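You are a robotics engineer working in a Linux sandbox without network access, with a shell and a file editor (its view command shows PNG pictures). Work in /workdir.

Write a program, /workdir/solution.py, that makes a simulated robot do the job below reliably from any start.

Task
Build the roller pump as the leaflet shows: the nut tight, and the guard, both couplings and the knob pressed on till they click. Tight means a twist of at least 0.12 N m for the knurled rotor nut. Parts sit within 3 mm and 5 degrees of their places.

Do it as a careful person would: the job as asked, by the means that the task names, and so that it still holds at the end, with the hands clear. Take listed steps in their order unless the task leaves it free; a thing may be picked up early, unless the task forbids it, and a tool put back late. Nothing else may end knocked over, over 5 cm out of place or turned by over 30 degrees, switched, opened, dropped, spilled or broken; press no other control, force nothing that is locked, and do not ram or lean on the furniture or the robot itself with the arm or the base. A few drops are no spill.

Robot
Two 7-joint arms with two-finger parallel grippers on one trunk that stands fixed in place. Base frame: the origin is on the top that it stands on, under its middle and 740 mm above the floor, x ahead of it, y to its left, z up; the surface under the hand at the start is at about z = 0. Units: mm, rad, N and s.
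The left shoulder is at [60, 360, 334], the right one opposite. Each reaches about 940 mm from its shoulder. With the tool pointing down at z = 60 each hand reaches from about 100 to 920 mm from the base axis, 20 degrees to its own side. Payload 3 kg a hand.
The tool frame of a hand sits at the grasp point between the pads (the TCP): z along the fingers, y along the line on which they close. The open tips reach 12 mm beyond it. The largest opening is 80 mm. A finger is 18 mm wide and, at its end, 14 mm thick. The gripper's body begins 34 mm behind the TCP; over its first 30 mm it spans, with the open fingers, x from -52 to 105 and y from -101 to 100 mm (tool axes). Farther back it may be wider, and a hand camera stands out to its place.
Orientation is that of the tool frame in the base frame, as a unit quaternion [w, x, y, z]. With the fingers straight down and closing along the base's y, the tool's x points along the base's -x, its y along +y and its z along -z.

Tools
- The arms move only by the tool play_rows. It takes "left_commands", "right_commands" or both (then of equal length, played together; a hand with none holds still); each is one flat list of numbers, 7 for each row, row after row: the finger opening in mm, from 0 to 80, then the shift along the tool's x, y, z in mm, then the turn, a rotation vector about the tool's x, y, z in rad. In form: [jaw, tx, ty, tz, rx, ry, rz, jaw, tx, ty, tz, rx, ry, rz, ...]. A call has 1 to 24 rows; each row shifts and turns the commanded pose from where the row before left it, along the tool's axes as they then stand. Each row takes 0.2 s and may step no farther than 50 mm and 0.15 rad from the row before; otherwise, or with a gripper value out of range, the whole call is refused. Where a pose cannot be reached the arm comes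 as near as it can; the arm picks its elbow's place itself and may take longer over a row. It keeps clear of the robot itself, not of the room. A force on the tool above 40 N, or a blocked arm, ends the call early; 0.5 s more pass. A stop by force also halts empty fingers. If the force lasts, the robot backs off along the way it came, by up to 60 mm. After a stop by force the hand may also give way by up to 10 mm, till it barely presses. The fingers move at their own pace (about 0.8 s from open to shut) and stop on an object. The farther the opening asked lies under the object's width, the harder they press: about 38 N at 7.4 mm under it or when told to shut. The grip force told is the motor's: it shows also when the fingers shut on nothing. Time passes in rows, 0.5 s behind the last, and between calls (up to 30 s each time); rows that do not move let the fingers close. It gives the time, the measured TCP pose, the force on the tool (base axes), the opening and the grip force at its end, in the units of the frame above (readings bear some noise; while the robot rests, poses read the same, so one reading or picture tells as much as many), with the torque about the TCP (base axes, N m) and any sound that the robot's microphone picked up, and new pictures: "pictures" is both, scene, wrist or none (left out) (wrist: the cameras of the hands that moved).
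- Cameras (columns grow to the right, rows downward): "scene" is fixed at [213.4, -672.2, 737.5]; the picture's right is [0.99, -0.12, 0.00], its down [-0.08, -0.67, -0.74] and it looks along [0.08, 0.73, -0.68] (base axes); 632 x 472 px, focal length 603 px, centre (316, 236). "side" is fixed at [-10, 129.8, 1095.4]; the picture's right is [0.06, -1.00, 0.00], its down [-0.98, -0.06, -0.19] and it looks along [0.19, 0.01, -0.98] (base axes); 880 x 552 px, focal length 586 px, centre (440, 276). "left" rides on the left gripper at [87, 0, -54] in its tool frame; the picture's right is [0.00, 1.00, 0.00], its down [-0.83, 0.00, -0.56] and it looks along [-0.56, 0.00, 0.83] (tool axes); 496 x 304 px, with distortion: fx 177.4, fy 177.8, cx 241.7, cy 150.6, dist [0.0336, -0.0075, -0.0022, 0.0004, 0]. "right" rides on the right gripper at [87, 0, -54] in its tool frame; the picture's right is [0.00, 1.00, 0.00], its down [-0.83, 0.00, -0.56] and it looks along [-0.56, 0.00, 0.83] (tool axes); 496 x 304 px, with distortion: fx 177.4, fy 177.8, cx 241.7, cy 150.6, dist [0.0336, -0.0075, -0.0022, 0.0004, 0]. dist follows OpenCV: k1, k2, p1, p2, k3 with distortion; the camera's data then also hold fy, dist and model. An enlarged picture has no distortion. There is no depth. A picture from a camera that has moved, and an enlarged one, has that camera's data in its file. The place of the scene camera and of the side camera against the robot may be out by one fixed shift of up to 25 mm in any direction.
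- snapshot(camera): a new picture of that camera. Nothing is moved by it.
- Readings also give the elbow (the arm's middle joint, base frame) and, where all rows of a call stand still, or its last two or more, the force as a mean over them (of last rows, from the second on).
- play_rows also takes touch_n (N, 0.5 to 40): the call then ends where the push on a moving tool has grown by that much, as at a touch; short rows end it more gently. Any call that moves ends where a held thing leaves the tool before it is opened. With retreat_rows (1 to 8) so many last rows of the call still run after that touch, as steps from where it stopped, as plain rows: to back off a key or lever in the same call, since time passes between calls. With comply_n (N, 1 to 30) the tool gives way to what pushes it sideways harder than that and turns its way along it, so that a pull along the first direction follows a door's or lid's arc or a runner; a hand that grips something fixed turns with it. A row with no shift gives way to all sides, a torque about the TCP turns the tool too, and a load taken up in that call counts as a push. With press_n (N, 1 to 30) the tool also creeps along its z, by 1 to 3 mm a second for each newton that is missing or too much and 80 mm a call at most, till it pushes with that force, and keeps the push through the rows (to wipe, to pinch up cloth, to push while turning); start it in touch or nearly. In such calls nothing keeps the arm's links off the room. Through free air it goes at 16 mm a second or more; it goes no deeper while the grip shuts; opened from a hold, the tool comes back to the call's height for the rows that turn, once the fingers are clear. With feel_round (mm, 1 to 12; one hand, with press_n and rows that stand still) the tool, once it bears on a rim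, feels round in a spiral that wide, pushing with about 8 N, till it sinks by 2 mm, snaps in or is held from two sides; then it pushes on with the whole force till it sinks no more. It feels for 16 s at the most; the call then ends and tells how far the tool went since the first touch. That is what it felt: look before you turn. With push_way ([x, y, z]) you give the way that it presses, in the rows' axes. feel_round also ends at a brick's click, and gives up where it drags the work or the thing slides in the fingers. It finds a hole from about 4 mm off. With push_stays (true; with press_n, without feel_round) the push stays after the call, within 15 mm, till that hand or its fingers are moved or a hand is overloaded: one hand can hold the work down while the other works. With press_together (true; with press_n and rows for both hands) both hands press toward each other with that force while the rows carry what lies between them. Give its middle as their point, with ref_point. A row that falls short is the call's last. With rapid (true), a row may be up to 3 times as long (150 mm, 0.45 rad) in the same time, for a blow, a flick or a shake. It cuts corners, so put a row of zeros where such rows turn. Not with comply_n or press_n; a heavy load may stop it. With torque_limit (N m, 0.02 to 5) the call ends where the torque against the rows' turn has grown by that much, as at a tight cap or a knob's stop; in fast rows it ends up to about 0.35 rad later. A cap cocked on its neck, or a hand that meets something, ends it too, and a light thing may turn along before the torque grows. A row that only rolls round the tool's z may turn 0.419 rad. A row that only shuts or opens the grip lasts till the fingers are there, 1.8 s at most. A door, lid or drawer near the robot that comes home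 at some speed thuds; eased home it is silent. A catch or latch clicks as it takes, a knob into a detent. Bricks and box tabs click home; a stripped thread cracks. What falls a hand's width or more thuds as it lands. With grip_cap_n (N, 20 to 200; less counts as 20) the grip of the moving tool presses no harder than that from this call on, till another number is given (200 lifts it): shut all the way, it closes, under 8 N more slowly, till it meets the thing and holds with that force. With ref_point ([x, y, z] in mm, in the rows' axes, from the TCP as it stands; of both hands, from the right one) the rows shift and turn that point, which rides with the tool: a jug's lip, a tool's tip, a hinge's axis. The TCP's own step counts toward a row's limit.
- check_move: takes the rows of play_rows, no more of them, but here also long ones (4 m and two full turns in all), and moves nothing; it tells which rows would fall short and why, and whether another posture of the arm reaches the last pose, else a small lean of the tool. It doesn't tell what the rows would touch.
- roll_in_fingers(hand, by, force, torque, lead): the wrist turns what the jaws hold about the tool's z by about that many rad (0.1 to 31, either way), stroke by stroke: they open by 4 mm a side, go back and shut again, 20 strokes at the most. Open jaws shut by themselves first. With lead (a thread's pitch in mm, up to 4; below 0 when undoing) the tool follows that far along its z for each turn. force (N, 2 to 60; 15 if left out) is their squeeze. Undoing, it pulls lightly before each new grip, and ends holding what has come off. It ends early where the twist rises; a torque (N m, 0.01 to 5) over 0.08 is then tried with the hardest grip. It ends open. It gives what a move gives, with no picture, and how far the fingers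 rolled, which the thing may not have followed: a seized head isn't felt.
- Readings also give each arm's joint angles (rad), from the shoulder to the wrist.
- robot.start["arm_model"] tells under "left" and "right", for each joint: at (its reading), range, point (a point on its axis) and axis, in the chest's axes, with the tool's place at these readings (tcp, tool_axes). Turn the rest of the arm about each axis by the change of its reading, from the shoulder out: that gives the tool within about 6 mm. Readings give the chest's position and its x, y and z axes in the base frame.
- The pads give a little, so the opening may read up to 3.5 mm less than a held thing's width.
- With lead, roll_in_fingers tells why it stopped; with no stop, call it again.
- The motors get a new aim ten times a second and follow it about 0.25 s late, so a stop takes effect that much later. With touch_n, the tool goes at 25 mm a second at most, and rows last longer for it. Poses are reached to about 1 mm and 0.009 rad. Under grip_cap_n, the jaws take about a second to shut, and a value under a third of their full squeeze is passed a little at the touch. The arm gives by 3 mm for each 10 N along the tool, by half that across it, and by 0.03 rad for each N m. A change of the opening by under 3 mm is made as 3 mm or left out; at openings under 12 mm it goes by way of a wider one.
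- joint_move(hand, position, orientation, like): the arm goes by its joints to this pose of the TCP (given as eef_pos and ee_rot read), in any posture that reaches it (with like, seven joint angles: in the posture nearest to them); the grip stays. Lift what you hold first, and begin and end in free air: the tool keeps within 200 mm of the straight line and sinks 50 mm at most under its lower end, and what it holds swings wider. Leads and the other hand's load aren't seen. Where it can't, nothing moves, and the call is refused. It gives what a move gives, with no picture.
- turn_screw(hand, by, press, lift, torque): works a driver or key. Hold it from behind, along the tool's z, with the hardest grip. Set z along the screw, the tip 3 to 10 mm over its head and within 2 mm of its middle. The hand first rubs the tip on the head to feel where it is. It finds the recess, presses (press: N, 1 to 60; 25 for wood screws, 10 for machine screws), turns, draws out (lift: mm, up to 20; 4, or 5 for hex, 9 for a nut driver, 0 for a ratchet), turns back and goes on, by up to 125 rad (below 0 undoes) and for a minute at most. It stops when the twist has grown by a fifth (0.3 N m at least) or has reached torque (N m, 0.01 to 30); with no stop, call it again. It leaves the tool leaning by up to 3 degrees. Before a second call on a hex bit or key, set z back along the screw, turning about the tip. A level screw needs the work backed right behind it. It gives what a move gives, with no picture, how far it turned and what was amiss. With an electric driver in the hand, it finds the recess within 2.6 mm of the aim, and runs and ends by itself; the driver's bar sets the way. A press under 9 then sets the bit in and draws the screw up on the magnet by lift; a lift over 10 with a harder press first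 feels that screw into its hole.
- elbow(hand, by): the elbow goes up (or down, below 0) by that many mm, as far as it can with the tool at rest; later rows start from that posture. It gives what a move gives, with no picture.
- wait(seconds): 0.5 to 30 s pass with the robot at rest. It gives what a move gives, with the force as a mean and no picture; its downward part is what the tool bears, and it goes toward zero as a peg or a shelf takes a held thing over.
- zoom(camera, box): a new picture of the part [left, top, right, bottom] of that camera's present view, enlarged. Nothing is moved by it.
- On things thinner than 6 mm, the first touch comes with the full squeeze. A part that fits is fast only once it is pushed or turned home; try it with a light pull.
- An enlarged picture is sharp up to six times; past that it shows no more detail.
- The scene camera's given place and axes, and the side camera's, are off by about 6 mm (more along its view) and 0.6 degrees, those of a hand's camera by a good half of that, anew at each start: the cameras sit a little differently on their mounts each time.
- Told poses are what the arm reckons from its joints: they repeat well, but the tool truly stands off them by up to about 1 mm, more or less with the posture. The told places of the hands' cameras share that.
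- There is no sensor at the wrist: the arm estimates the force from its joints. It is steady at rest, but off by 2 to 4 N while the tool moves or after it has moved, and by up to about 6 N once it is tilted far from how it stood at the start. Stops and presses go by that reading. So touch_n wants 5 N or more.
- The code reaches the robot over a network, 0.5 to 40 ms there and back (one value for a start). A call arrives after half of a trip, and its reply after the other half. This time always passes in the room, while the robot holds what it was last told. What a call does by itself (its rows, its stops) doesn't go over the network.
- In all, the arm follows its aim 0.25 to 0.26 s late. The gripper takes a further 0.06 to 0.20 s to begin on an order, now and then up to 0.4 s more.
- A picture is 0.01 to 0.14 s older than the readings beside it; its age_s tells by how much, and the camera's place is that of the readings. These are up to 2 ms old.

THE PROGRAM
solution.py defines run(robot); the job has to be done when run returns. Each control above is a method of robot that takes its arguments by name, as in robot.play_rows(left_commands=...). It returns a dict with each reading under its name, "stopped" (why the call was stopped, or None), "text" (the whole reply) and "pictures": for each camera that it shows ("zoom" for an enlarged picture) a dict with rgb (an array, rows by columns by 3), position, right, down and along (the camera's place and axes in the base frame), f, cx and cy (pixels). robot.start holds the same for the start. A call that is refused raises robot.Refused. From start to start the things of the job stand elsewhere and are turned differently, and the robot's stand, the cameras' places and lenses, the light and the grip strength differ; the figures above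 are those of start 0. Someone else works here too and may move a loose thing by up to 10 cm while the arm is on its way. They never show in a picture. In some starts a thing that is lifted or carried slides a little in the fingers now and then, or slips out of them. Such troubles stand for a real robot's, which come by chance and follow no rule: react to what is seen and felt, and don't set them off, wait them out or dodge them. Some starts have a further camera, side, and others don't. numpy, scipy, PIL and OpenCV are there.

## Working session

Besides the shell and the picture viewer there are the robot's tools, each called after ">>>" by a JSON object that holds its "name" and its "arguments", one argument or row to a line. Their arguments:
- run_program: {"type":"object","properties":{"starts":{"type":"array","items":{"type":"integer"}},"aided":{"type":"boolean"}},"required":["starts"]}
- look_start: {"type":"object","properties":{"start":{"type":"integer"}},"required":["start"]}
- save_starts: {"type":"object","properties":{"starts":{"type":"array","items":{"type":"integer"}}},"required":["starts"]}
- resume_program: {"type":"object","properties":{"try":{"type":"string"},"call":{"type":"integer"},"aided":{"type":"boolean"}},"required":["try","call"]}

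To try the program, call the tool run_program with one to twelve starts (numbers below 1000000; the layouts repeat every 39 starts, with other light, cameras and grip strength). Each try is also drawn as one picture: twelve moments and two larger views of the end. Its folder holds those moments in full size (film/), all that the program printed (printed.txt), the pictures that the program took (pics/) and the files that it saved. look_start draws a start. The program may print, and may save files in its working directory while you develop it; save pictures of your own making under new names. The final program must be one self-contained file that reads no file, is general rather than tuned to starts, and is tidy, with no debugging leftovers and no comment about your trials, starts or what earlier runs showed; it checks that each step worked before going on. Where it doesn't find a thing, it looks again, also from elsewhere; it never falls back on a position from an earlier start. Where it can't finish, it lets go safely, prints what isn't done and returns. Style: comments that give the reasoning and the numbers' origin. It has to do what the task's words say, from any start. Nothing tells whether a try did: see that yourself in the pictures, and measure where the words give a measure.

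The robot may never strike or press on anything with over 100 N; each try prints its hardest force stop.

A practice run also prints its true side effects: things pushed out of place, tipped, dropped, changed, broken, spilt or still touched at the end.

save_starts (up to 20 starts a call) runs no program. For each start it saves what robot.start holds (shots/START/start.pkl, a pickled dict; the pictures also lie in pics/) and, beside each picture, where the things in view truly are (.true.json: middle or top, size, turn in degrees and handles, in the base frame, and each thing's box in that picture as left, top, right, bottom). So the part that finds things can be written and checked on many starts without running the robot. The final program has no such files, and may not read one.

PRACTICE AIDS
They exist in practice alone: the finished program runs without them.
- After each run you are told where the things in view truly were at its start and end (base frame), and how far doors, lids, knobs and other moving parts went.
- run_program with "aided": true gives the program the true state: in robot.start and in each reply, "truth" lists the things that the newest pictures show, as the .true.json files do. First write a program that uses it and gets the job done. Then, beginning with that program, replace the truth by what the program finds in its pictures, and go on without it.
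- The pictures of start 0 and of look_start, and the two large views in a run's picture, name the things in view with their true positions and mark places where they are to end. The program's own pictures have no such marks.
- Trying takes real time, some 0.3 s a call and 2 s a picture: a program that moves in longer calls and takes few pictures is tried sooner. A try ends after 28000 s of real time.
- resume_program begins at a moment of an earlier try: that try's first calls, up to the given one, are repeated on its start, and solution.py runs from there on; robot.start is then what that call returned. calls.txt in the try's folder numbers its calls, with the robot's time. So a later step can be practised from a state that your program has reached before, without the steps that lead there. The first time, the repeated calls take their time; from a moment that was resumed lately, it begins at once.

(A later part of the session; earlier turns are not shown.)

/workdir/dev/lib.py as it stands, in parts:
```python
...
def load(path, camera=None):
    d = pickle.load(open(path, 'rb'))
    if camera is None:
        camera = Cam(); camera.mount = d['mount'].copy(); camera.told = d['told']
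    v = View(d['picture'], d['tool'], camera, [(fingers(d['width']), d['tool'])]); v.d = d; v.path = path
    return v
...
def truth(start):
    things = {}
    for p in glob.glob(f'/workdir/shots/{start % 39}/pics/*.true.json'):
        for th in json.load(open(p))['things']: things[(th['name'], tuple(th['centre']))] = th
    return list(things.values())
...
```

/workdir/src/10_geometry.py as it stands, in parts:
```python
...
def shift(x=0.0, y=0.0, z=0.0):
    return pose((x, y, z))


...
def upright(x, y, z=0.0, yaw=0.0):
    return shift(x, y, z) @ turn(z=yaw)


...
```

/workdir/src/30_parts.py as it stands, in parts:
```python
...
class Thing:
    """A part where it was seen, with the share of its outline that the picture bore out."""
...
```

```bash
cd /workdir && cat src/85_grips.py src/90_job.py; cat dev/dump.py dev/resume.py dev/build.py dev/lib.py
```

```text
# ---------------------------------------------------------------------------------------------
# Grips
# ---------------------------------------------------------------------------------------------

ROUND = np.arange(24) * np.pi / 12
SQUARE, EITHER_WAY = ROUND[::6], ROUND[::12]
SPARE = 12.0  # the jaws come this much wider than the part
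RELEASE = 4.0  # and let go this much wider, since there is little room on the pump

# Where the pads take a standing part: the point between the finger tips, the part's width there,
# and the hand's turns. Each leaves the fingers clear of the pump when the part is home.
PINCHES = {rotor: ((0, 0, 10), 13.8, SQUARE), roller: ((0, 0, 3), 20, ROUND),
           plate: ((0, 0, 1.4), 48, SQUARE), nut: ((0, 0, 3), 24, ROUND),
           cassette: ((60, 0, 24), 52, EITHER_WAY), guard: ((0, 0, 10), 36, ROUND),
           knob: ((0, 0, 3), 26, ROUND)}


@dataclass(eq=False)
class Grip:
    """A tool pose in the frame of a part, the width between the pads, and how little it's liked."""
    tool: np.ndarray
    width: float
    cost: float = 0.0


def grip_pose(point, yaw, tilt):
    """The tool pose that has the pads over the point, and their lowest corner level with it.

    A pad is taken as a square of 18 mm, with its middle 3 mm beyond the TCP.
    """
    return shift(z=9 * (np.cos(tilt) + abs(np.sin(tilt)))) @ hand_pose(point, yaw, tilt) @ shift(z=-3)


def is_lying(thing):
    return 0.5 < lean(thing.place) < 2.6


def fitting_grips(thing):
    """Grips with which a part can go straight to its seat.

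    A lying part is taken with the hand leaning towards its top, so that the hand leans the other
    way, and no farther than the table allows, when the part stands upright.
    """
    if not is_lying(thing):
        point, width, yaws = PINCHES[thing.kind]
        return [Grip(grip_pose(point, yaw, 0), width) for yaw in yaws]
    radius = thing.kind.solids[0].radius
    axis = thing.place[:3, 2]
    ground = inverse(thing.place) @ upright(*thing.place[:3, 3] - radius * UP, np.arctan2(axis[1], axis[0]))
    return [Grip(ground @ grip_pose((12, 0, 1.4), 0, tilt), 2 * radius, cost)
            for tilt, cost in ((0.85, 0), (0.7, 0.5), (0.55, 1))]


def hover(tool):
    """Where the camera has a clear view of what the fingers would take at this pose."""
    return shift(z=35) @ tool @ shift(z=-45)


# ---------------------------------------------------------------------------------------------
# The job
# ---------------------------------------------------------------------------------------------

class Mishap(Exception):
    """One try at a step went wrong; it may be tried again."""


@dataclass
class Step:
    kind: Kind
    host: Kind  # the part that it goes on
    seat: tuple  # where it ends, in the host's frame
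    gates: tuple  # heights over the seat at which it has to be in line with a pin or a rim
    force: float = 8.0


STEPS = [Step(rotor, base, (0, 0, 1.5), (46.7, 23.5)),
         *(Step(roller, rotor, (*pin, 8), (24.7,)) for pin in PINS),
         Step(plate, rotor, (0, 0, 26.6), (20.1, 6.1)),
         Step(nut, plate, (0, 0, 8), (12.1,)),
         Step(cassette, base, (0, 0, 0), (50, 6)),
         Step(guard, cassette, (0, 0, 34.5), (16, 5), 25),
         Step(knob, base, (*KNOB_SHAFT, 2.2), (11.3,), 25),
         Step(outlet, cassette, (*PORTS[outlet.name], 40.5), (8.5,), 25),
         Step(inlet, cassette, (*PORTS[inlet.name], 40.5), (8.5,), 25)]


@dataclass
class Plan:
    cost: float
    arm: Arm
    thing: Thing
    grip: Grip
    goal: np.ndarray  # the part's pose at the end


class Job(Bench):
    def part_of_pump(self, kind):
        return next(thing for thing in self.built if thing.kind is kind)

    def seats(self, arm, step):
        """The poses in which the step's part may end."""
        seat = self.base[arm] @ self.part_of_pump(step.host).place @ shift(*step.seat)
        yaws = np.arange(0, WHOLE - 0.01, step.kind.period) if step.kind.period else ROUND
        return np.array([seat @ turn(z=yaw) for yaw in yaws])

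    def options(self, arm, thing, grips, goals):
        """Plans for bringing the thing to one of the goals that touch nothing, easiest first."""
        plans = []
        for width in {grip.width for grip in grips}:
            alike = [grip for grip in grips if grip.width == width]
            picks = ranked(arm, [thing.place @ grip.tool for grip in alike], width + SPARE,
                           self.scene(arm), extra=[grip.cost for grip in alike])
            for cost, i in picks[:12]:
                ends = ranked(arm, goals @ alike[i].tool, width + RELEASE, self.scene(arm, thing))
                plans += [Plan(cost + more, arm, thing, alike[i], goals[j]) for more, j in ends[:3]]
        return sorted(plans, key=lambda plan: plan.cost)

    def feasible(self, plan, height):
        """Whether the arm can carry out the plan, coming down on the goal from that height."""
        arm, opening = plan.arm, plan.grip.width + SPARE
        take, put = plan.thing.place @ plan.grip.tool, plan.goal @ plan.grip.tool
        down = [hover(take), shift(z=35) @ take, take]
        if clearance(arm, between(down[0], down[1:], 12, 1), opening, self.scene(arm)).min() < 1:
            return False
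        there = route(arm, arm.aim, down[0], opening, self.scene(arm))
        over = route(arm, shift(z=60) @ take, shift(z=height) @ put, opening,
                     self.scene(arm, plan.thing), apply(inverse(plan.grip.tool), plan.thing.kind.hull))
        return there and over and arm.reaches(
            [*there, *down[1:], shift(z=60) @ take, *over, put], opening)

    def choose(self, options, height):
        """The first plan that can be carried out, from a list of plans for each arm."""
        for plans in sorted(filter(None, options), key=lambda plans: plans[0].cost):
            self.use(plans[0].arm)
            for k, plan in enumerate(plans[:30]):
                if self.feasible(plan, height):
                    note('  plan', plan.arm.side, k, len(plans), plan.cost, plan.thing.middle)  #DEV
                    return plan
        note('  no plan', [[round(p.cost, 1) for p in plans[:5]] for plans in options])  #DEV
        return None

    def pick(self, plan):
        """Take the thing from the table; returns its pose in the tool frame."""
        arm, thing, grip, kind = plan.arm, plan.thing, plan.grip, plan.thing.kind
        if not self.go(arm, hover(thing.place @ grip.tool), jaw=grip.width + SPARE, insist=True):
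            raise Mishap(f"the {kind.name} could not be reached")
        scene = self.scene(arm, thing)
        TAG[0] = 'pick ' + kind.name; STATE['place'] = thing.place  #DEV
        views = [arm.look(ball(thing.middle, kind.radius + 16))]
        seen = settle(kind, thing.place, views[0], 6, scene)
        note('  hover', seen.middle - thing.middle, seen.score)  #DEV
        if seen.score < 0.45:
            self.loose.remove(thing)
            whole = arm.look(ball(thing.middle, 900))
            self.loose += sightings([kind], [whole], scene + ROBOT)
            raise Mishap(f"the {kind.name} is not where it was")
        thing.place = seen.place
        take = thing.place @ grip.tool
        arm.move(shift(z=35) @ take)
        if arm.ease(shift(z=12) @ take) or arm.ease(take) and not arm.is_at(take, 2):
            raise Mishap(f"the fingers met something on their way to the {kind.name}")
        STATE['place'] = thing.place  #DEV
        views.append(arm.look(ball(thing.middle, kind.radius + 12)))
        turns = 0.03 if kind.period or is_lying(thing) else 0
        place = fit(kind.solids, thing.place, views, (1, 1, 1, 0, 0, turns), 1.5, scene,
                    about=shift(*thing.middle))
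        note('  down', place[:3, 3] - thing.place[:3, 3], [round(support(kind.solids, place, [v], scene), 2) for v in views], (inverse(take) @ arm.tool)[:3, 3])  #DEV
        arm.set_jaw(0)
        hold = inverse(arm.tool) @ place
        # The pads bring the part to their middle, and its faces in line with theirs.
        askew = hold @ grip.tool
        hold = shift(askew[0, 3], 0, askew[2, 3]) @ turn(y=rotation_vector(askew)[1]) @ inverse(grip.tool)
        note('  gripped', arm.width, hold[:3, 3])  #DEV
        STATE['hold'] = hold; TAG[0] = 'gripped ' + kind.name; arm.look(ball(thing.middle, kind.radius + 12))  #DEV
        if abs(arm.width - grip.width + 1) > 2.5:
            raise Mishap(f"the fingers did not close on the {kind.name}")
        self.loose.remove(thing)
        arm.move(shift(z=60) @ arm.aim, step=20)
        return hold

    def insert(self, plan, step, hold):
        arm, kind = plan.arm, step.kind
        host = self.part_of_pump(step.host)
        seat = inverse(self.base[arm] @ host.place) @ plan.goal
        host_place = self.base[arm] @ host.place

        def tool_at(height):
            return host_place @ shift(z=height) @ seat @ inverse(hold)

        if not self.go(arm, tool_at(step.gates[0] + 25), load=apply(hold, kind.hull), insist=True):
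            raise Mishap(f"the {kind.name} could not be brought over the pump")
        for gate in step.gates:
            arm.ease(tool_at(gate + 6))
            TAG[0] = 'gate ' + kind.name; STATE['place'] = host_place  #DEV
            view = arm.look(np.vstack([apply(arm.tool @ hold, 1.15 * kind.hull),
                                       ball(apply(host_place @ seat, (0, 0, 0)), 30)]))
            others = self.scene(arm, host)
            held = fit(kind.solids, view.tool @ hold, [view], (1, 0.3, 0.2, 0.005, 0.02, 0.005), 2,
                       [*others, (host.kind.solids, host_place)], about=view.tool)
            others.append((kind.solids, held))
            turns = 0.05 if host.kind in (rotor, plate) else 0.005
            seen = fit(host.kind.solids, host_place, [view], (1, 1, 0.5, 0, 0, turns), 2.5, others)
            note('  gate', gate, 'held', (inverse(view.tool) @ held)[:3, 3] - hold[:3, 3], np.degrees(rotation_vector(inverse(view.tool) @ held @ inverse(hold))), support(kind.solids, held, [view], others[:-1]), 'host', seen[:3, 3] - host_place[:3, 3], np.degrees(heading(inverse(host_place) @ seen)), support(host.kind.solids, seen, [view], others))  #DEV
            hold, host_place = inverse(view.tool) @ held, seen
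            arm.ease(tool_at(gate + 2.5), step=2)
            stopped = arm.ease(tool_at(max(gate - 5, 0)), step=1.5)
            note('  passed', (inverse(host_place @ seat) @ arm.tool @ hold)[:3, 3], arm.force)  #DEV
        if not stopped:
            stopped = arm.ease(tool_at(0), step=2)
        note('  in', (inverse(host_place @ seat) @ arm.tool @ hold)[:3, 3], arm.force)  #DEV
        arm.press(step.force, 3)
        note('  pressed', (inverse(host_place @ seat) @ arm.tool @ hold)[:3, 3], arm.force)  #DEV
        if kind is nut:
            for _ in range(4):
                arm.note(self.robot.roll_in_fingers(hand=arm.side, by=25, force=15, torque=0.18, lead=1))
                arm.aim, arm.jaw = arm.tool, round(arm.width)
                note('  rolled', (inverse(host_place @ seat) @ arm.tool @ hold)[:3, 3], arm.width)  #DEV
                arm.look(ball(apply(host_place @ seat, (0, 0, 5)), 35))  #DEV
                if arm.reply["stopped"] or 'twist' in arm.reply['text']:
                    break
        else:
            arm.set_jaw(plan.grip.width + RELEASE)
        arm.move(shift(z=35) @ arm.aim, step=15)
        arm.move(arm.aim @ shift(z=-30), jaw=min(plan.grip.width + 30, 80), rest=3)
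        TAG[0] = 'check ' + kind.name; STATE['place'] = host_place @ seat  #DEV
        view = arm.look(ball(apply(host_place @ seat, (0, 0, kind.height / 2)), kind.radius + 20))
        others = self.scene(arm)
        place = fit(kind.solids, host_place @ seat, [view], (0.3, 0.3, 3, 0, 0, 0.05 if kind.period else 0), 3, others)
        note('  check', (inverse(host_place @ seat) @ place)[:3, 3], support(kind.solids, place, [view], others))  #DEV
        self.built.append(Thing(kind, host.place @ seat))

    def seek(self, kind):
        return max((thing for thing in self.loose if thing.kind is kind), key=lambda thing: thing.score)

    def carry_out(self, step):
        for _ in range(3):
            try:
                note(step.kind.name)  #DEV
                thing = self.seek(step.kind)
                grips = fitting_grips(thing)
                plan = self.choose([self.options(arm, thing, grips, self.seats(arm, step))
                                    for arm in self.arms], step.gates[0] + 25)
                if not plan:
                    raise Unfinished("no plan")
                return self.insert(plan, step, self.pick(plan))
            except Mishap as mishap:
                note('  MISHAP', mishap)  #DEV
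        raise Unfinished(f"the {step.kind.name} could not be fitted")


def run(robot):
    robot = Proxy(robot)  #DEV
    job = Job(robot)
    try:
        job.survey()
        note('loose', [(t.kind.name, *t.middle[:2].round().tolist(), round(float(t.score), 2)) for t in job.loose])  #DEV
        for step in STEPS:
            CHECKPOINT(job, [s is step for s in STEPS].index(True))  #DEV
            job.carry_out(step)
    except Unfinished as reason:
        print(reason)
    job.use(None)
import pickle, time, os
np.set_printoptions(precision=2, suppress=True, linewidth=200)
_DUMPS = [0]; TAG = ['']; _T0 = time.time(); STATE = {}
def DUMP(arm, view, picture, **extra):
    _DUMPS[0] += 1
    pickle.dump(dict(picture=picture, tool=view.tool, mount=arm.camera.mount, told=arm.camera.told, side=arm.side, width=arm.width, tag=TAG[0], joints=arm.joints, **STATE, **extra), open(f'v{_DUMPS[0]:03d}.pkl', 'wb'))
    view.number = _DUMPS[0]
def note(*args):
    args = [f'{a:.2f}' if isinstance(a, float) else a for a in args]
    with open('log.txt', 'a') as f: print(f'[{time.time() - _T0:.0f}s v{_DUMPS[0]}]', *args, file=f)
def SHORT(text):
    return ' | '.join(l.strip() for l in text.split('\n') if l.strip() and not l.startswith(('left_', 'right_', 'chest', 'clock')))[:420]
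import re as _re
def SHORT(text):
    text = _re.sub(r"(left|right) joints allow a turn[^\n]*", '', text)
    text = _re.sub(r"; the commanded pose now lies on the row's line[^\n]*", '', text)
    return ' | '.join(l.strip() for l in text.split('\n') if l.strip() and not l.startswith(('left_', 'right_', 'chest', 'clock')))[:300]
class Proxy:
    def __init__(self, robot):
        self._robot, self.calls, self.start, self.Refused = robot, 0, robot.start, robot.Refused
    def __getattr__(self, name):
        def call(**kw):
            self.calls += 1
            reply = getattr(self._robot, name)(**kw)
            text = SHORT(reply['text'])
            if name not in ('zoom', 'check_move', 'snapshot') and text:
                side = kw.get('hand') or ('left' if 'left_commands' in kw else 'right')
                note(f'    #{self.calls}', name, reply.get(side + '_eef_pos'), text)
            if name == 'check_move' and STATE.get('why') and 'fall short' in text: note('    check', text)
            return reply
        return call
def CHECKPOINT(job, k):
    things = lambda ts: [(t.kind.name, t.place, t.score) for t in ts]
    state = dict(calls=job.robot.calls, k=k, fixed=[p for _, p in job.fixed], base=[job.base[a] for a in job.arms], loose=things(job.loose), built=things(job.built),
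                 arms=[dict(mount=a.camera.mount, told=a.camera.told, aim=a.aim, jaw=a.jaw) for a in job.arms], start=job.robot.start and {
                     **{n: v for n, v in job.robot.start.items() if n != 'pictures'}, 'pictures': {s: {**job.robot.start['pictures'][s], 'rgb': np.zeros((304, 496, 0))} for s in ('left', 'right')}})
    pickle.dump(state, open(f'state{k:02d}.pkl', 'wb'))
def RESTORE(robot, blob):
    import base64
    state = pickle.loads(base64.b64decode(blob)); proxy = Proxy(robot); proxy.start = state['start']; proxy.calls = state['calls']
    job = Job(proxy); kinds = {k.name: k for k in [base, *PARTS]}
    reply = proxy.wait(seconds=0.5)
    job.fixed = [(LEAFLET, p) for p in state['fixed']]
    job.loose, job.built = ([Thing(kinds[n], p, s) for n, p, s in state[key]] for key in ('loose', 'built'))
    for arm, b, a in zip(job.arms, state['base'], state['arms']):
        job.base[arm] = b; arm.note(reply); arm.camera.mount, arm.camera.told, arm.aim, arm.jaw = a['mount'], a['told'], a['aim'], a['jaw']
    return job, state['k']
"""resume.py RUN STEP [extra run file]: build solution.py to go on from that step; prints the call number."""
import sys, pickle, base64, subprocess
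run, k = sys.argv[1], int(sys.argv[2])
blob = open(f'/workdir/runs/{run}/state{k:02d}.pkl', 'rb').read()
open('/tmp/_resume.py', 'w').write(f'BLOB = {base64.b64encode(blob)!r}\n' + '''
def run(robot):
    job, k = RESTORE(robot, BLOB)
    try:
        for j in range(k, len(STEPS)):
            CHECKPOINT(job, j)
            job.carry_out(STEPS[j])
    except Unfinished as reason:
        print(reason)
    job.use(None)
''')
subprocess.run(['python3', '/workdir/dev/build.py', 'dev', '/tmp/_resume.py', *sys.argv[3:]])
print('try', run, 'call', pickle.loads(blob)['calls'])
"""build.py final | build.py dev [extra files...] -> solution.py"""
import sys, glob, re
mode=sys.argv[1]; out=''
for f in sorted(glob.glob('/workdir/src/*.py')):
    for line in open(f):
        if '#DEV' in line:
            code,repl=line.split('#DEV',1); ind=re.match(r' *',code).group()
            if mode=='final' or repl.strip():
                if repl.strip(): out+=ind+repl.strip()+'\n'
                continue
        out+=line
if mode!='final':
    for f in ['/workdir/dev/dump.py']+sys.argv[2:]: out+='\n'+open(f).read()
open('/workdir/solution.py','w').write(out.rstrip('\n')+'\n')
import symtable, builtins, ast
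top=symtable.symtable(out,'solution.py','exec'); known={s.get_name() for s in top.get_symbols() if s.is_assigned() or s.is_imported() or s.is_namespace()}|set(dir(builtins))
used=set()
def walk(t):
    for s in t.get_symbols():
        if s.is_referenced() and (t is top or s.is_global()):
            used.add(s.get_name())
            if s.get_name() not in known: print('UNDEFINED',s.get_name(),'in',t.get_name())
    for c in t.get_children(): walk(c)
walk(top)
tree=ast.parse(out); attrs={n.attr for n in ast.walk(tree) if isinstance(n,ast.Attribute) and isinstance(n.ctx,ast.Load)}
defs={n.name for n in ast.walk(tree) if isinstance(n,ast.FunctionDef)}|{n.attr for n in ast.walk(tree) if isinstance(n,ast.Attribute) and isinstance(n.ctx,ast.Store)}|{n.target.id for n in ast.walk(tree) if isinstance(n,ast.AnnAssign)}
for n in ast.walk(tree):
    if isinstance(n,ast.Attribute) and isinstance(n.value,ast.Name) and n.value.id in('self','arm','bench','view','kind','thing') and n.attr not in defs: print('NO ATTRIBUTE',n.value.id,n.attr,n.lineno)
if mode=='final':
    print('unused:',sorted((known-set(dir(builtins))-used-{'run'})|{d for d in defs if d not in attrs and d not in used and not d.startswith('__') and d!='run'}))
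    print('long lines:',[i+1 for i,l in enumerate(out.split('\n')) if len(l)>100], 'lines',out.count('\n'))
"""Loads the program's own code for offline use, plus helpers."""
import sys, glob, pickle, json, os, time, subprocess
import numpy as np, cv2
np.set_printoptions(precision=2, suppress=True, linewidth=200)
sys.path.insert(0, '/workdir/dev')
from mont import mont
_src = ''
import re
for _f in sorted(glob.glob('/workdir/src/*.py')):
    _t = ''
    for _l in open(_f):
        if '#DEV' in _l:
            _c, _r = _l.split('#DEV', 1)
            _l = re.match(r' *', _c).group() + (_r.strip() or 'pass') + '\n'
        _t += _l
    exec(compile(_t, _f, 'exec'))
class Cam: pass
def load(path, camera=None):
    d = pickle.load(open(path, 'rb'))
    if camera is None:
        camera = Cam(); camera.mount = d['mount'].copy(); camera.told = d['told']
    v = View(d['picture'], d['tool'], camera, [(fingers(d['width']), d['tool'])]); v.d = d; v.path = path
    return v
def loadrun(run, tag=None, side=None):
    out = []
    for p in sorted(glob.glob(f'/workdir/runs/{run}/v*.pkl')):
        v = load(p)
        if (tag is None or tag in v.d['tag']) and side in (None, v.d['side']): out.append(v)
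    return out
def truth(start):
    things = {}
    for p in glob.glob(f'/workdir/shots/{start % 39}/pics/*.true.json'):
        for th in json.load(open(p))['things']: things[(th['name'], tuple(th['centre']))] = th
    return list(things.values())
def bgr(v): return v.rgb[:, :, ::-1].copy()
def draw(v, solids, place, im=None, scene=(), colour=(0, 255, 0), scale=1):
    if im is None:
        im = bgr(v)
        if scale != 1: im = cv2.resize(im, None, fx=scale, fy=scale, interpolation=cv2.INTER_CUBIC)
    P, _ = v.edges(solids, place, scene)
    for u in (v.project(P) + 0.5) * scale - 0.5: cv2.circle(im, tuple(np.round(u * 16).astype(int)), 10, colour, -1, cv2.LINE_AA, 4)
    return im
```

View /workdir/start0/pics/000_scene.png

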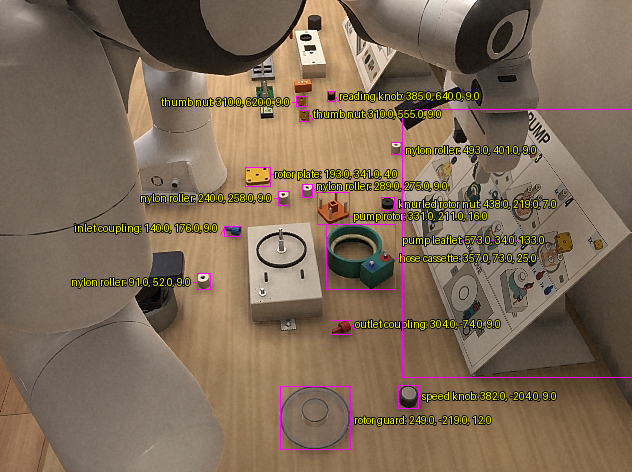

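```bash
cd /workdir && ls runs | tail -30; cat dev/shape.py dev/mock.py dev/mont.py; cat runs/016_start18/log.txt | cut -c1-220 | tail -30
```

```text
008_start0
009_start0
009_start4
009_start8
010_start0
010_start4
010_start8
011_start1
012_start14
012_start19
012_start2
012_start20
012_start23
012_start35
012_start38
012_start4
012_start8
012_start9
013_start15
014_start15
015_start12
015_start7
016_start18
016_start37
017_start37
018_start37
019_start37
020_start37
021_start18
022_start18
"""exec for offline shape fits on dumped views."""
exec(open('/workdir/dev/fitdev.py').read())
exec(open('/workdir/src/30_parts.py').read().replace('@dataclass(eq=False)\nclass Kind','from dataclasses import dataclass, field\n@dataclass(eq=False)\nclass Kind'))
def fingers(width):
    parts = []
    for side in (-1, 1):
        parts.append(block(9.5, 8.5, -9.5, 12.5, at=(0, side * (width / 2 + 6.5))))
        parts.append(block(12, 12, -38, -9.5, at=(0, side * (width / 2 + 16))))
    return parts
def views(run, tag):
    out=[]
    for p in sorted(glob.glob(f'/workdir/runs/{run}/v*.pkl')):
        d=pickle.load(open(p,'rb'))
        if d['tag']==tag:
            v=V(d['picture'],d['tool']@d['mount']); v.d=d; v.extra=[(fingers(d['width']),d['tool'])]; out.append(v)
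    return out
def show(vs,solids,place,out='/tmp/a.png',cols=3,scale=0.7,crop=None,scene=()):
    ims=[overlay(v,solids,place,scene) for v in vs]
    if crop: ims=[i[:,248-crop:248+crop] for i in ims]
    mont(ims,out,cols,scale)
"""Smoke test: perfect motion, blank pictures."""
import pickle, numpy as np, runpy, os, sys, tempfile
from scipy.spatial.transform import Rotation as Rot
class Refused(Exception): pass
class Mock:
    Refused=Refused
    def __init__(s,n=0):
        s.start=pickle.load(open(f'/workdir/shots/{n}/start.pkl','rb')); s.st={k:v for k,v in s.start.items() if k!='pictures'}; s.n=0
        import json; s.start['truth']=json.load(open(f'/workdir/shots/{n}/pics/000_side.true.json'))['things']
    def R(s,h): w,x,y,z=s.st[h+'_ee_rot']; return Rot.from_quat([x,y,z,w]).as_matrix()
    def play_rows(s,pictures='none',**kw):
        s.n+=1
        for h in('left','right'):
            if h+'_commands' in kw:
                rows=np.reshape(kw[h+'_commands'],(-1,7)); assert 1<=len(rows)<=24
                p=np.array(s.st[h+'_eef_pos']); R=s.R(h)
                for r in rows:
                    assert np.linalg.norm(r[1:4])<=50 and (np.linalg.norm(r[4:])<=0.15 or abs(r[4])+abs(r[5])<1e-9 and abs(r[6])<=0.419) and 0<=r[0]<=80,r
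                    p=p+R@r[1:4]; R=R@Rot.from_rotvec(r[4:]).as_matrix()
                q=Rot.from_matrix(R).as_quat(); s.st[h+'_eef_pos']=list(p); s.st[h+'_ee_rot']=[q[3],*q[:3]]; s.st[h+'_gripper_width']=rows[-1,0]
        return dict(s.st,pictures={})
    def check_move(s,**kw): return dict(text='every row is in reach')
    def joint_move(s,**kw): return dict(s.st,pictures={})
    def wait(s,**kw): return dict(s.st,pictures={})
    def zoom(s,camera,box):
        assert 0<=box[0]<box[2]<=496 and 0<=box[1]<box[3]<=304,box
        R=s.R(camera); k=496/(box[2]-box[0])
        return dict(pictures=dict(zoom=dict(rgb=np.random.randint(100,104,(305,496,3)).astype(np.uint8),position=s.st[camera+'_eef_pos']+R@[87,0,-54],right=R@[0,1,0],down=R@[-.827,0,-.562],along=R@[-.562,0,.827],f=177*k,cx=(242-box[0])*k,cy=(151-box[1])*k)))
if __name__=='__main__':
    g=runpy.run_path('/workdir/solution.py'); os.chdir(tempfile.mkdtemp()); m=Mock(int(sys.argv[1]) if sys.argv[1:] else 0); g['run'](m); print('mock ok',m.n)
import cv2, numpy as np, sys
def mont(paths, out, cols=2, scale=1.0, labels=None):
    ims=[cv2.imread(p) if isinstance(p,str) else p for p in paths]
    if scale!=1: ims=[cv2.resize(i,None,fx=scale,fy=scale,interpolation=cv2.INTER_CUBIC if scale>1 else cv2.INTER_AREA) for i in ims]
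    h=max(i.shape[0] for i in ims); w=max(i.shape[1] for i in ims)
    rows=(len(ims)+cols-1)//cols
    M=np.zeros((rows*h,cols*w,3),np.uint8)
    for k,i in enumerate(ims):
        if i.ndim==2: i=cv2.cvtColor(i,cv2.COLOR_GRAY2BGR)
        i=i.copy()
        if labels: cv2.putText(i,str(labels[k]),(4,14),0,0.5,(0,255,255),1)
        M[k//cols*h:k//cols*h+i.shape[0],k%cols*w:k%cols*w+i.shape[1]]=i
    cv2.imwrite(out,M)
if __name__=='__main__':
    out=sys.argv[1]; cols=int(sys.argv[2]); sc=float(sys.argv[3])
    mont(sys.argv[4:],out,cols,sc,labels=['/'.join(p.split('/')[-3:]).replace('/pics','') for p in sys.argv[4:]])
[183s v48] plate
[188s v48]   plan right 0 12 2.06 [397.52 136.4    4.  ]
[193s v49]   hover [1.46 0.71 0.  ] 0.99
[196s v50]   down [-0.09 -0.15  0.28] [0.99, 0.96] [-0.62  0.09 -0.6 ]
[197s v50]   gripped 46.80 [ 0.74  0.   13.72]
[204s v52]   gate 20.10 held [-0.04 -0.16 -0.03] [ 0.08 -0.02 -0.02] 0.95 host [0.55 0.05 0.03] 1.90 0.52
[207s v52]   passed [ 0.18  0.33 15.43] [-0.1  2.3  1.1] None
[209s v53]   gate 6.10 held [ 0.06 -0.04 -0.04] [ 0.03 -0.01  0.02] 0.94 host [ 0.06 -0.1   0.03] 0.45 0.53
[212s v53]   passed [0.01 0.49 0.54] [1.8 1.8 0.6] None
[213s v53]   in [0.09 0.12 0.75] [0.3 0.1 2. ] None right joints allow a turn about the tool's z of: [2.618, -3.84]
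[221s v53]    press 8.00 {} [275.9 -27.2  88.2] [-0.55  0.48  7.37] right joints allow a turn about the tool's z of: [2.618, -3.84]
[222s v53]   pressed [ 0.17 -0.48  0.75] [ 1.6 -0.1 -0.5]
[225s v54]   check [-0.03 -0.31 -0.59] 0.97
[225s v54] nut
[225s v54]    untwist left [1.164, 0.531, -2.503, 2.257, 0.316, 1.339, -0.286]
[229s v54]   plan right 0 36 3.01 [256.35 127.92   7.  ]
[231s v55]   hover [1.64 0.99 0.  ] 0.67
[233s v56]   down [ 0.07 -0.11  0.19] [0.66, 0.47] [-0.03 -0.14  0.1 ]
[234s v56]   gripped 22.90 [ 0.05  0.   14.71]
[240s v58]   gate 12.10 held [-0.13 -0.08 -0.  ] [ 0.01  0.15 -0.  ] 0.62 host [ 1.12 -0.14 -0.21] 2.41 0.88
[243s v58]   passed [-0.25  0.09 10.16] [-0.4  3.3 -0.1] stopped in row 5 (right hand): the force on the tool changed by as much as was asked; the commanded pose now lies on the row's line, as far along as the tool got
[243s v58]   in [-0.25  0.09 10.16] [-0.4  3.3 -0.1] stopped in row 5 (right hand): the force on the tool changed by as much as was asked; the commanded pose now lies on the row's line, as far along as the tool got right
[247s v58]    press 8.00 {} [274.7 -28.2 103.4] [-4.64 -0.72  7.  ] right joints allow a turn about the tool's z of: [3.665, -2.618]
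[247s v58]   pressed [-0.68 -0.09  7.96] [-1.6  0.   2.2]
[297s v58]   rolled [-0.99 -0.14  6.26] 36.90 None fingers rolled: 19.024 | strokes: 7 ['stopped', 'text', 'clock', 'left_eef_pos', 'left_ee_rot', 'left_force', 'left_mean force', 'left_moment', 'left_gripper_width', 'le
[363s v59]   rolled [-0.95  0.05  3.76] 36.00 None fingers rolled: 15.708 | strokes: 6 ['stopped', 'text', 'clock', 'left_eef_pos', 'left_ee_rot', 'left_force', 'left_mean force', 'left_moment', 'left_gripper_width', 'le
[415s v60]   rolled [-1.04 -0.15  2.66] 36.00 the twist at the wrist rose to the torque asked for fingers rolled: 5.445 | strokes: 4 | stopped: the twist at the wrist rose to the torque asked for ['stopped', 'text', 'clo
[420s v62]   check [-0.04 -0.22 -1.42] 0.59
[420s v62] cassette
[420s v62]   no plan [[], []]
```

```bash
cd /workdir && python3 - <<'E'
import glob,pickle,collections
for r in sorted(glob.glob('runs/*')):
    c=collections.Counter()
    for p in glob.glob(r+'/v*.pkl'):
        try: c[pickle.load(open(p,'rb'))['tag']]+=1
        except Exception as e: c['err']+=1
    c={k:v for k,v in c.items() if 'cass' in k or 'guard' in k or 'coupl' in k or 'knob' in k}
    if c: print(r,c)
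E
cat dev/fitdev.py | sed -n 1,95p; cat dev/x_models.py dev/x_under.py
```

```text
runs/011_start1 {'guard': 4, 'cassette': 4}
runs/015_start12 {'knob': 5, 'knobshaft': 5, 'inlet coupling': 5}
runs/015_start7 {'knob': 5, 'knobshaft': 5, 'cassette': 1}
"""Offline bundle adjustment with shape parameters free (dev only)."""
import numpy as np, cv2, json, pickle, sys, glob, os
from scipy.spatial.transform import Rotation
np.set_printoptions(precision=3,suppress=True,linewidth=200)
for f in ['10_geometry','20_shapes']: exec(open(f'/workdir/src/{f}.py').read())
sys.path.insert(0,'/workdir/dev')
from mont import mont
def ortho(M):
    u,s,v=np.linalg.svd(M); return u@v
class V:
    def __init__(s,pic,told=None):
        s.rgb=pic['rgb']; s.f=pic['f']; s.c=np.array([pic['cx'],pic['cy']])
        s.told=pose(pic['position'],ortho(np.array([pic['right'],pic['down'],pic['along']]).T)) if told is None else told
        lab=cv2.cvtColor(s.rgb.astype(np.float32)/255,cv2.COLOR_RGB2Lab)*np.float32([1,1.5,1.5])
        s.img=cv2.GaussianBlur(lab,(0,0),0.8); s.mount=np.eye(4); s.extra=[]
    @property
    def pose(s): return s.told@s.mount
    def project(s,P):
        q=apply(inverse(s.pose),P); return q[...,:2]/q[...,2:]*s.f+s.c+PIX
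PIX=-0.5
def loadpic(png):
    j=json.load(open(png[:-4]+'.json')); j={k:(np.array(v) if isinstance(v,list) else v) for k,v in j.items()}
    j['rgb']=cv2.imread(png)[:,:,::-1].copy(); return j
def edgepts(v,solids,place,scene=(),px=6):
    eye=v.pose[:3,3]; le=apply(inverse(place),eye); sp=px*max(norm(le-[0,0,solids[0].high]),50)/v.f
    P=[];T=[];I=[];O=[]
    for k,s in enumerate(solids):
        if not s.drawn: continue
        for p,t,i,o in s.edges(le,sp):
            P.append(p);T.append(t);I.append(np.tile([k,i],(len(p),1)));O.append(o)
    P=apply(place,np.vstack(P));T=np.vstack(T)@place[:3,:3].T;I=np.vstack(I);O=np.vstack(O)
    uv=v.project(P); H,W=v.rgb.shape[:2]
    ok=(uv>3).all(1)&(uv<[W-4,H-4]).all(1)&(apply(inverse(v.pose),P)[:,2]>10)
    ok[ok]=~hidden_by([(solids,place),*scene,*v.extra],P[ok],eye)
    return P[ok],T[ok],I[ok],O[ok]
def search(v,P,T,rng):
    uv=v.project(P); t=v.project(P+0.1*T)-uv; t/=norm(t)[:,None]+1e-9; n=np.stack([-t[:,1],t[:,0]],1)
    s=np.arange(-rng-1,rng+1.01,0.5); prof=0
    for o in (-1.5,0,1.5):
        q=(uv[:,None]+s[None,:,None]*n[:,None]+o*t[:,None]).astype(np.float32)
        prof=prof+cv2.remap(v.img,q[...,0],q[...,1],cv2.INTER_LINEAR,borderMode=cv2.BORDER_REPLICATE)/3
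    g=norm(prof[:,2:]-prof[:,:-2]); s=s[1:-1]
    peak=(g[:,1:-1]>=g[:,:-2])&(g[:,1:-1]>g[:,2:])
    sc=np.where(peak,np.sqrt(g[:,1:-1])*np.exp(-0.5*(s[1:-1]/(rng*0.8))**2),0); k=sc.argmax(1)+1; r=np.arange(len(P))
    a,b,c=g[r,k-1],g[r,k],g[r,k+1]; off=s[k]+0.25*(a-c)/np.minimum(a-2*b+c,-1e-6)
    b=np.where(sc.max(1)>0,b,0); off=np.clip(off,-rng,rng)
    q=apply(inverse(v.pose),P); gc=np.column_stack([n,-(n*q[:,:2]).sum(1)/q[:,2]])*v.f/q[:,2:]
    return off,b,gc,q,uv,n
def bundle(make,params,free,views,place,sig,msig=None,ranges=(12,8,5,3,2,2,2),scene=(),verbose=True,priors=None):
    """make(params)->solids; free: names; sig: prior sigma of place steps; msig: prior sigma of mount steps"""
    params=dict(params); tot=np.zeros(12+len(free))
    sg=np.r_[sig,np.zeros(6) if msig is None else msig,[3.0]*len(free)]
    for rng in ranges:
        solids=make(params); A=[];B=[];Wt=[];per=[]
        ds=[]
        for nme in free:
            p2=dict(params); p2[nme]+=0.01; s2=make(p2)
            ds.append([((b.profile-a.profile)/0.01,(b.at-a.at)/0.01,(b.core-a.core)/0.01) for a,b in zip(solids,s2)])
        for v in views:
            P,T,I,O=edgepts(v,solids,place,scene)
            if len(P)==0: per.append((0,0,0)); continue
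            off,b,gc,q,uv,n=search(v,P,T,rng)
            gl=gc@v.pose[:3,:3].T@place[:3,:3]; Pl=apply(inverse(place),P)
            J=[gl,np.cross(Pl,gl),-gc,-np.cross(q,gc)]
            for d in ds:
                col=np.zeros(len(P))
                for k,(dp,da,dc) in enumerate(d):
                    m=I[:,0]==k
                    if not m.any(): continue
                    i=I[m,1]; dd=(dp[np.floor(i).astype(int)]+dp[np.ceil(i).astype(int)%len(dp)])/2
                    rel=Pl[m,:2]-solids[k].at
                    dxy=O[m]*dd[:,:1]+da+np.sign(rel)*dc*(np.abs(O[m])>1e-6)
                    col[m]=(gl[m,:2]*dxy).sum(1)+gl[m,2]*dd[:,1]
                J.append(col[:,None])
            w=np.clip(b/3,0,1)**2
            A.append(np.hstack(J));B.append(off);Wt.append(w); per.append((len(P),np.sqrt(np.average(np.minimum(off**2,4),weights=w+1e-9)),np.mean((abs(off)<1)&(b>1.5))))
        A=np.vstack(A);B=np.concatenate(B);Wt=np.concatenate(Wt); m=sg>0; x=np.zeros(len(sg))
        for it in range(6):
            r=B-A@x; w=Wt/(1+(r/(0.25*rng))**2)**2 if it else Wt/(1+(r/(0.6*rng))**2)
            H=(A[:,m].T*w)@A[:,m]+np.diag(1/sg[m]**2); x[m]=np.linalg.solve(H,(A[:,m].T*w)@B-tot[m]/sg[m]**2)
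        tot+=x; place=moved(place,x[:6])
        if msig is not None:
            M=moved(views[0].mount,x[6:12])
            for v in views: v.mount=M
        for nme,d in zip(free,x[12:]): params[nme]+=d
    sd=np.zeros(len(sg)); sd[m]=np.sqrt(np.diag(np.linalg.inv(H)))
    if verbose:
        print('place',place[:3,3],'yaw',np.degrees(heading(place)).round(2),'lean',np.degrees(lean(place)).round(2),'mount',views[0].mount[:3,3],np.degrees(rotation_vector(views[0].mount)))
        print({k:(round(float(params[k]),2),round(float(s),2)) for k,s in zip(free,sd[12:])}); print(' '.join(f'{n}:{a:.2f}/{b:.2f}' for n,a,b in per))
    return params,place
def overlay(v,solids,place,scene=(),scale=1):
    P,T,I,O=edgepts(v,solids,place,scene,px=5); im=v.rgb[:,:,::-1].copy()
    if scale!=1: im=cv2.resize(im,None,fx=scale,fy=scale,interpolation=cv2.INTER_CUBIC)
    for u in (v.project(P)+0.5)*scale-0.5: cv2.circle(im,tuple(np.round(u*16).astype(int)),12,(0,255,0),-1,cv2.LINE_AA,4)
    return im
def run(robot):
    b = Bench(robot); b.survey()
    note('loose', [(t.kind.name, t.middle.round(), round(t.score, 2)) for t in b.loose])
    arm = b.arms[1]; B = b.base[arm]
    targets = [('base', B, apply(B, (22, 0, -20)), 130), ('knobshaft', B, apply(B, (93, -38, 8)), 24), ('stud', B, apply(B, (0, 0, 22)), 32)]
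    seen = set()
    for t in b.loose:
        if t.kind not in seen and t.score > 0.5 and t.kind is not outlet and 280 < norm(t.middle - arm.shoulder * [1, 1, 0]) < 720:
            seen.add(t.kind); targets.append((t.kind.name, t.place, t.middle, t.kind.radius + 12))
    for name, place, c, size in targets:
        TAG[0] = name; STATE['place'] = place
        n = 0
        for k in range(5):
            ch = list(itertools.product((0, -0.3, 0.3), (-0.3, 0, 0.3, 0.6)))
            tools = [shift(z=max(0, 62 - c[2] - size)) @ hand_pose(c, k * 1.257 + y, t) @ shift(-8, 0, -40 - size) for y, t in ch]
            like = [abs(y) + 4 * abs(t - (0.3 if k % 2 else -0.3)) for y, t in ch]
            for _, i in ranked(arm, tools, 80, b.scene(arm), extra=like)[:4]:
                if b.go(arm, tools[i], jaw=80):
                    arm.look(ball(c, size)); n += 1
                    break
        note(name, n, 'views')
def side_zoom(robot, P, half):
    pic = robot.start['pictures']['side']; d = np.asarray(P) - pic['position']; z = d @ pic['along']
    u, v = pic['f'] * (d @ pic['right']) / z + pic['cx'], pic['f'] * (d @ pic['down']) / z + pic['cy']; h = half * pic['f'] / z
    try: robot.zoom(camera='side', box=[int(np.clip(b, 0, m)) for b, m in zip((u - h * 1.6, v - h, u + h * 1.6, v + h), (880, 552) * 2)])
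    except robot.Refused as e: print(e)
def run(robot):
    a = Arm(robot, 'right'); l = Arm(robot, 'left')
    l.move(*l.way_to(hand_pose((350, 500, 400)), l.aim, 400, 0))
    r = np.radians
    for name, p, yaw, op, half in [('rotor', (177, -92, 21), r(-12), 26, 45), ('nut', (205, 5, 15), 0, 40, 45), ('plate', (202, 64, 13), r(-10), 64, 45), ('roller', (457, -5, 15), 0, 36, 45),
          ('cassette', (432 + 47 * np.cos(r(-21)), -198 + 47 * np.sin(r(-21)), 36), r(-21), 70, 80), ('guard', (336, -361, 22), r(90), 52, 65), ('coupling', (323 + 7 * 0.29, -473 - 7 * .956, 13), r(107), 34, 45), ('knob', (247, -335, 15), r(90), 44, 45)]:
        TAG[0] = name
        g = hand_pose(p, yaw); path = a.way_to(shift(z=60) @ g, a.aim, 160, 0)
        if not a.reaches(path + [g], op): print(name, 'unreachable'); continue
        a.move(*path, jaw=op, rest=1); a.look(ball(p, half * 0.6))
        s = a.move(g, step=15, rest=1); a.look(ball(p, half * 0.5))
        a.move(g, jaw=0, rest=4); w = a.width; p0 = a.tool[:3, 3] - g[:3, 3]
        a.look(ball(p, half * 0.5))
        s2 = a.move(shift(z=60) @ g, step=20, rest=1); a.look(ball(a.tool[:3, 3], half * 0.5))
        print(name, s, s2, w, a.width, a.reply['right_finger_force'], p0.round(1), a.force)
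        show = shift(380, -480, 290) @ turn(x=-1.0) @ hand_pose((0, 0, 0), 0)
        s = a.move(*a.way_to(show, a.aim, 250, 0), rest=1); side_zoom(robot, apply(a.tool, [0, 0, 10]), half)
        s2 = a.move(*a.way_to(shift(z=40) @ g, a.aim, 200, 0)); s3 = a.move(shift(z=0.3) @ g, step=10); print(s, s2, s3, a.force)
        a.move(a.aim, jaw=op, rest=3); a.move(shift(z=100) @ g)
```

```bash
cd /workdir && cat > dev/offline.py <<'E'
"""exec after lib: a Job from the truth of a start, with a robot that reaches everything."""
exec(open('/workdir/dev/lib.py').read())
from mock import Mock
NAMES = {'pump rotor': rotor, 'nylon roller': roller, 'rotor plate': plate, 'knurled rotor nut': nut, 'hose cassette': cassette, 'rotor guard': guard,
         'speed knob': knob, 'inlet coupling': inlet, 'outlet coupling': outlet}
def true_things(start):
    out = []
    for th in truth(start):
        k = NAMES.get(th['name'])
        if not k: continue
        x, y, z = th['centre']; yaw = np.radians(th.get('yaw_deg', th.get('turn', 0)) or 0)
        p = upright(x, y, 0, yaw)
        if k is cassette: p = p @ shift(-13)
        if k in (inlet, outlet): p = p @ shift(-4.5) @ k.rests[0]
        out.append(Thing(k, p))
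    return out
E
python3 - <<'E'
exec(open('/workdir/dev/lib.py').read())
for th in truth(18): print({k:v for k,v in th.items() if k not in('box',)})
E
head -c 1500 runs/016_start18/log.txt; ls runs/016_start18 | head -80 | tr '\n' ' '
```

```text
{'name': 'pump rotor', 'centre': [339.0, 247.0, 16.0], 'size': [48.0, 48.0, 32.0], 'yaw': 129.0, 'tilt': 0, 'foot_top_z': [0.0, 33.0]}
{'name': 'nylon roller', 'centre': [330.0, 126.0, 9.0], 'size': [20.0, 20.0, 18.0], 'yaw': 169.0, 'tilt': 0, 'foot_top_z': [0.0, 18.0]}
{'name': 'nylon roller', 'centre': [141.0, -31.0, 9.0], 'size': [20.0, 20.0, 18.0], 'yaw': -136.0, 'tilt': 0, 'foot_top_z': [0.0, 18.0]}
{'name': 'nylon roller', 'centre': [439.0, 300.0, 9.0], 'size': [20.0, 20.0, 18.0], 'yaw': -150.0, 'tilt': 0, 'foot_top_z': [0.0, 18.0]}
{'name': 'nylon roller', 'centre': [180.0, -91.0, 9.0], 'size': [20.0, 20.0, 18.0], 'yaw': -159.0, 'tilt': 0, 'foot_top_z': [0.0, 18.0]}
{'name': 'rotor plate', 'centre': [399.0, 137.0, 4.0], 'size': [48.0, 48.0, 8.0], 'yaw': -29.0, 'tilt': 0, 'foot_top_z': [0.0, 8.0]}
{'name': 'hose cassette', 'centre': [404.0, -25.0, 25.0], 'size': [122.0, 96.0, 49.0], 'yaw': 98.0, 'tilt': 0, 'foot_top_z': [0.0, 49.0]}
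{'name': 'knurled rotor nut', 'centre': [258.0, 129.0, 7.0], 'size': [24.0, 24.0, 14.0], 'yaw': 86.0, 'tilt': 0, 'foot_top_z': [0.0, 14.0]}
{'name': 'rotor guard', 'centre': [405.0, -203.0, 12.0], 'size': [96.0, 96.0, 24.0], 'yaw': -116.0, 'tilt': 0, 'foot_top_z': [0.0, 24.0]}
{'name': 'inlet coupling', 'centre': [469.0, -307.0, 9.0], 'size': [17.0, 17.0, 29.0], 'yaw': -7.0, 'tilt': 90, 'foot_top_z': [0.0, 17.0]}
{'name': 'outlet coupling', 'centre': [512.0, -369.0, 9.0], 'size': [17.0, 17.0, 29.0], 'yaw': 110.0, 'tilt': 90, 'foot_top_z': [0.0, 17.0]}
{'name': 'speed knob', 'centre': [354.0, -378.0, 9.0], 'size': [26.0, 26.0, 17.0], 'yaw': -11.0, 'tilt': 0, 'foot_top_z': [0.0, 17.0]}
{'name': 'pump leaflet', 'centre': [615.0, -46.0, 133.0], 'size': [420.0, 193.0, 265.0], 'yaw': -89.0, 'tilt': 0, 'foot_top_z': [0.0, 265.0]}
{'name': 'thumb nut', 'centre': [360.0, 455.0, 9.0], 'size': [24.0, 24.0, 18.0], 'yaw': 90.0, 'tilt': 0, 'foot_top_z': [0.0, 18.0]}
{'name': 'thumb nut', 'centre': [360.0, 520.0, 9.0], 'size': [24.0, 24.0, 18.0], 'yaw': 90.0, 'tilt': 0, 'foot_top_z': [0.0, 18.0]}
{'name': 'reading knob', 'centre': [435.0, 540.0, 9.0], 'size': [19.0, 19.0, 17.0], 'yaw': 90.0, 'tilt': 0, 'foot_top_z': [0.0, 17.0]}
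[20s v16] calibrated left 6 first [ 1.05 -1.65  0.48  3.83  0.9  -2.97] mount [ 4.66  0.47 -3.05] [-0.15 -0.23 -0.13] base [274.67 -28.73  46.48] -89.82 [0.82, 0.96, 0.75, 0.99, 0.88, 0.97]
[20s v16]    untwist left [-0.628, 0.82, 1.641, 2.745, -1.55, 0.925, -1.414]
[36s v22] calibrated right 6 first [ 1.22 -1.12  0.57 -0.54  1.82  2.41] mount [-0.81  1.72  2.46] [-0.03  0.1  -0.02] base [274.91 -28.25  46.64] -90.21 [0.85, 0.95, 0.9, 0.97, 0.91, 0.95]
[40s v22] loose [('knob', 353.0, -379.0, 1.0), ('plate', 398.0, 136.0, 1.0), ('nut', 256.0, 128.0, 0.98), ('guard', 405.0, -205.0, 0.98), ('cassette', 405.0, -38.0, 0.87), ('roller', 140.0, -33.0, 0.85), ('roller', 329.0, 125.0, 0.83), ('roller', 179.0, -93.0, 0.81), ('roller', 438.0, 299.0, 0.8), ('nut', 279.0, 475.0, 0.69), ('roller', 433.0, 537.0, 0.58), ('rotor', 338.0, 247.0, 0.54), ('outlet coupling', 512.0, -371.0, 0.53), ('inlet coupling', 469.0, -308.0, 0.46)]
[40s v22] rotor
[41s v22]   plan right 0 12 4.21 [338.15 246.57  16.35]
[44s v23]   hover [1.42 0.75 0.  ] 0.90
[46s v24]   down [ 0.06 -0.03  0.18] [0.9, 0.71] [-0.3  -0.41  0.3 ]
[47s v24]   gripped 13.60 [ 0.33  0.   21.92]
[54s v26]   gate 46.70 held [-0.64 -0.17 -0.01] [ 0.02 -0.34 -0.03] 0.91 host [0.19 0.12 0.01] 0.00 0.88
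[57s v26]   passed [-0.2  -0.32 41.44] [0.1 1.5 1.1] None
[59s v27]   gate 23.50 held [-0.13 -0.07 -0.01] [ 0.01 -0.25 -0.01] 0.86 host [-0.12 -0.09 -0.03] 0.00 0.88
[61s v27]   passed [ 0.03  0.26 18.68] [0.7 1.8 0.3] None
[64s v27]   icalls.txt film film.png log.txt pics printed.txt solution.py v001.pkl v002.pkl v003.pkl v004.pkl v005.pkl v006.pkl v007.pkl v008.pkl v009.pkl v010.pkl v011.pkl v012.pkl v013.pkl v014.pkl v015.pkl v016.pkl v017.pkl v018.pkl v019.pkl v020.pkl v021.pkl v022.pkl v023.pkl v024.pkl v025.pkl v026.pkl v027.pkl v028.pkl v029.pkl v030.pkl v031.pkl v032.pkl v033.pkl v034.pkl v035.pkl v036.pkl v037.pkl v038.pkl v039.pkl v040.pkl v041.pkl v042.pkl v043.pkl v044.pkl v045.pkl v046.pkl v047.pkl v048.pkl v049.pkl v050.pkl v051.pkl v052.pkl v053.pkl v054.pkl v055.pkl v056.pkl v057.pkl v058.pkl v059.pkl v060.pkl v061.pkl v062.pkl 
```

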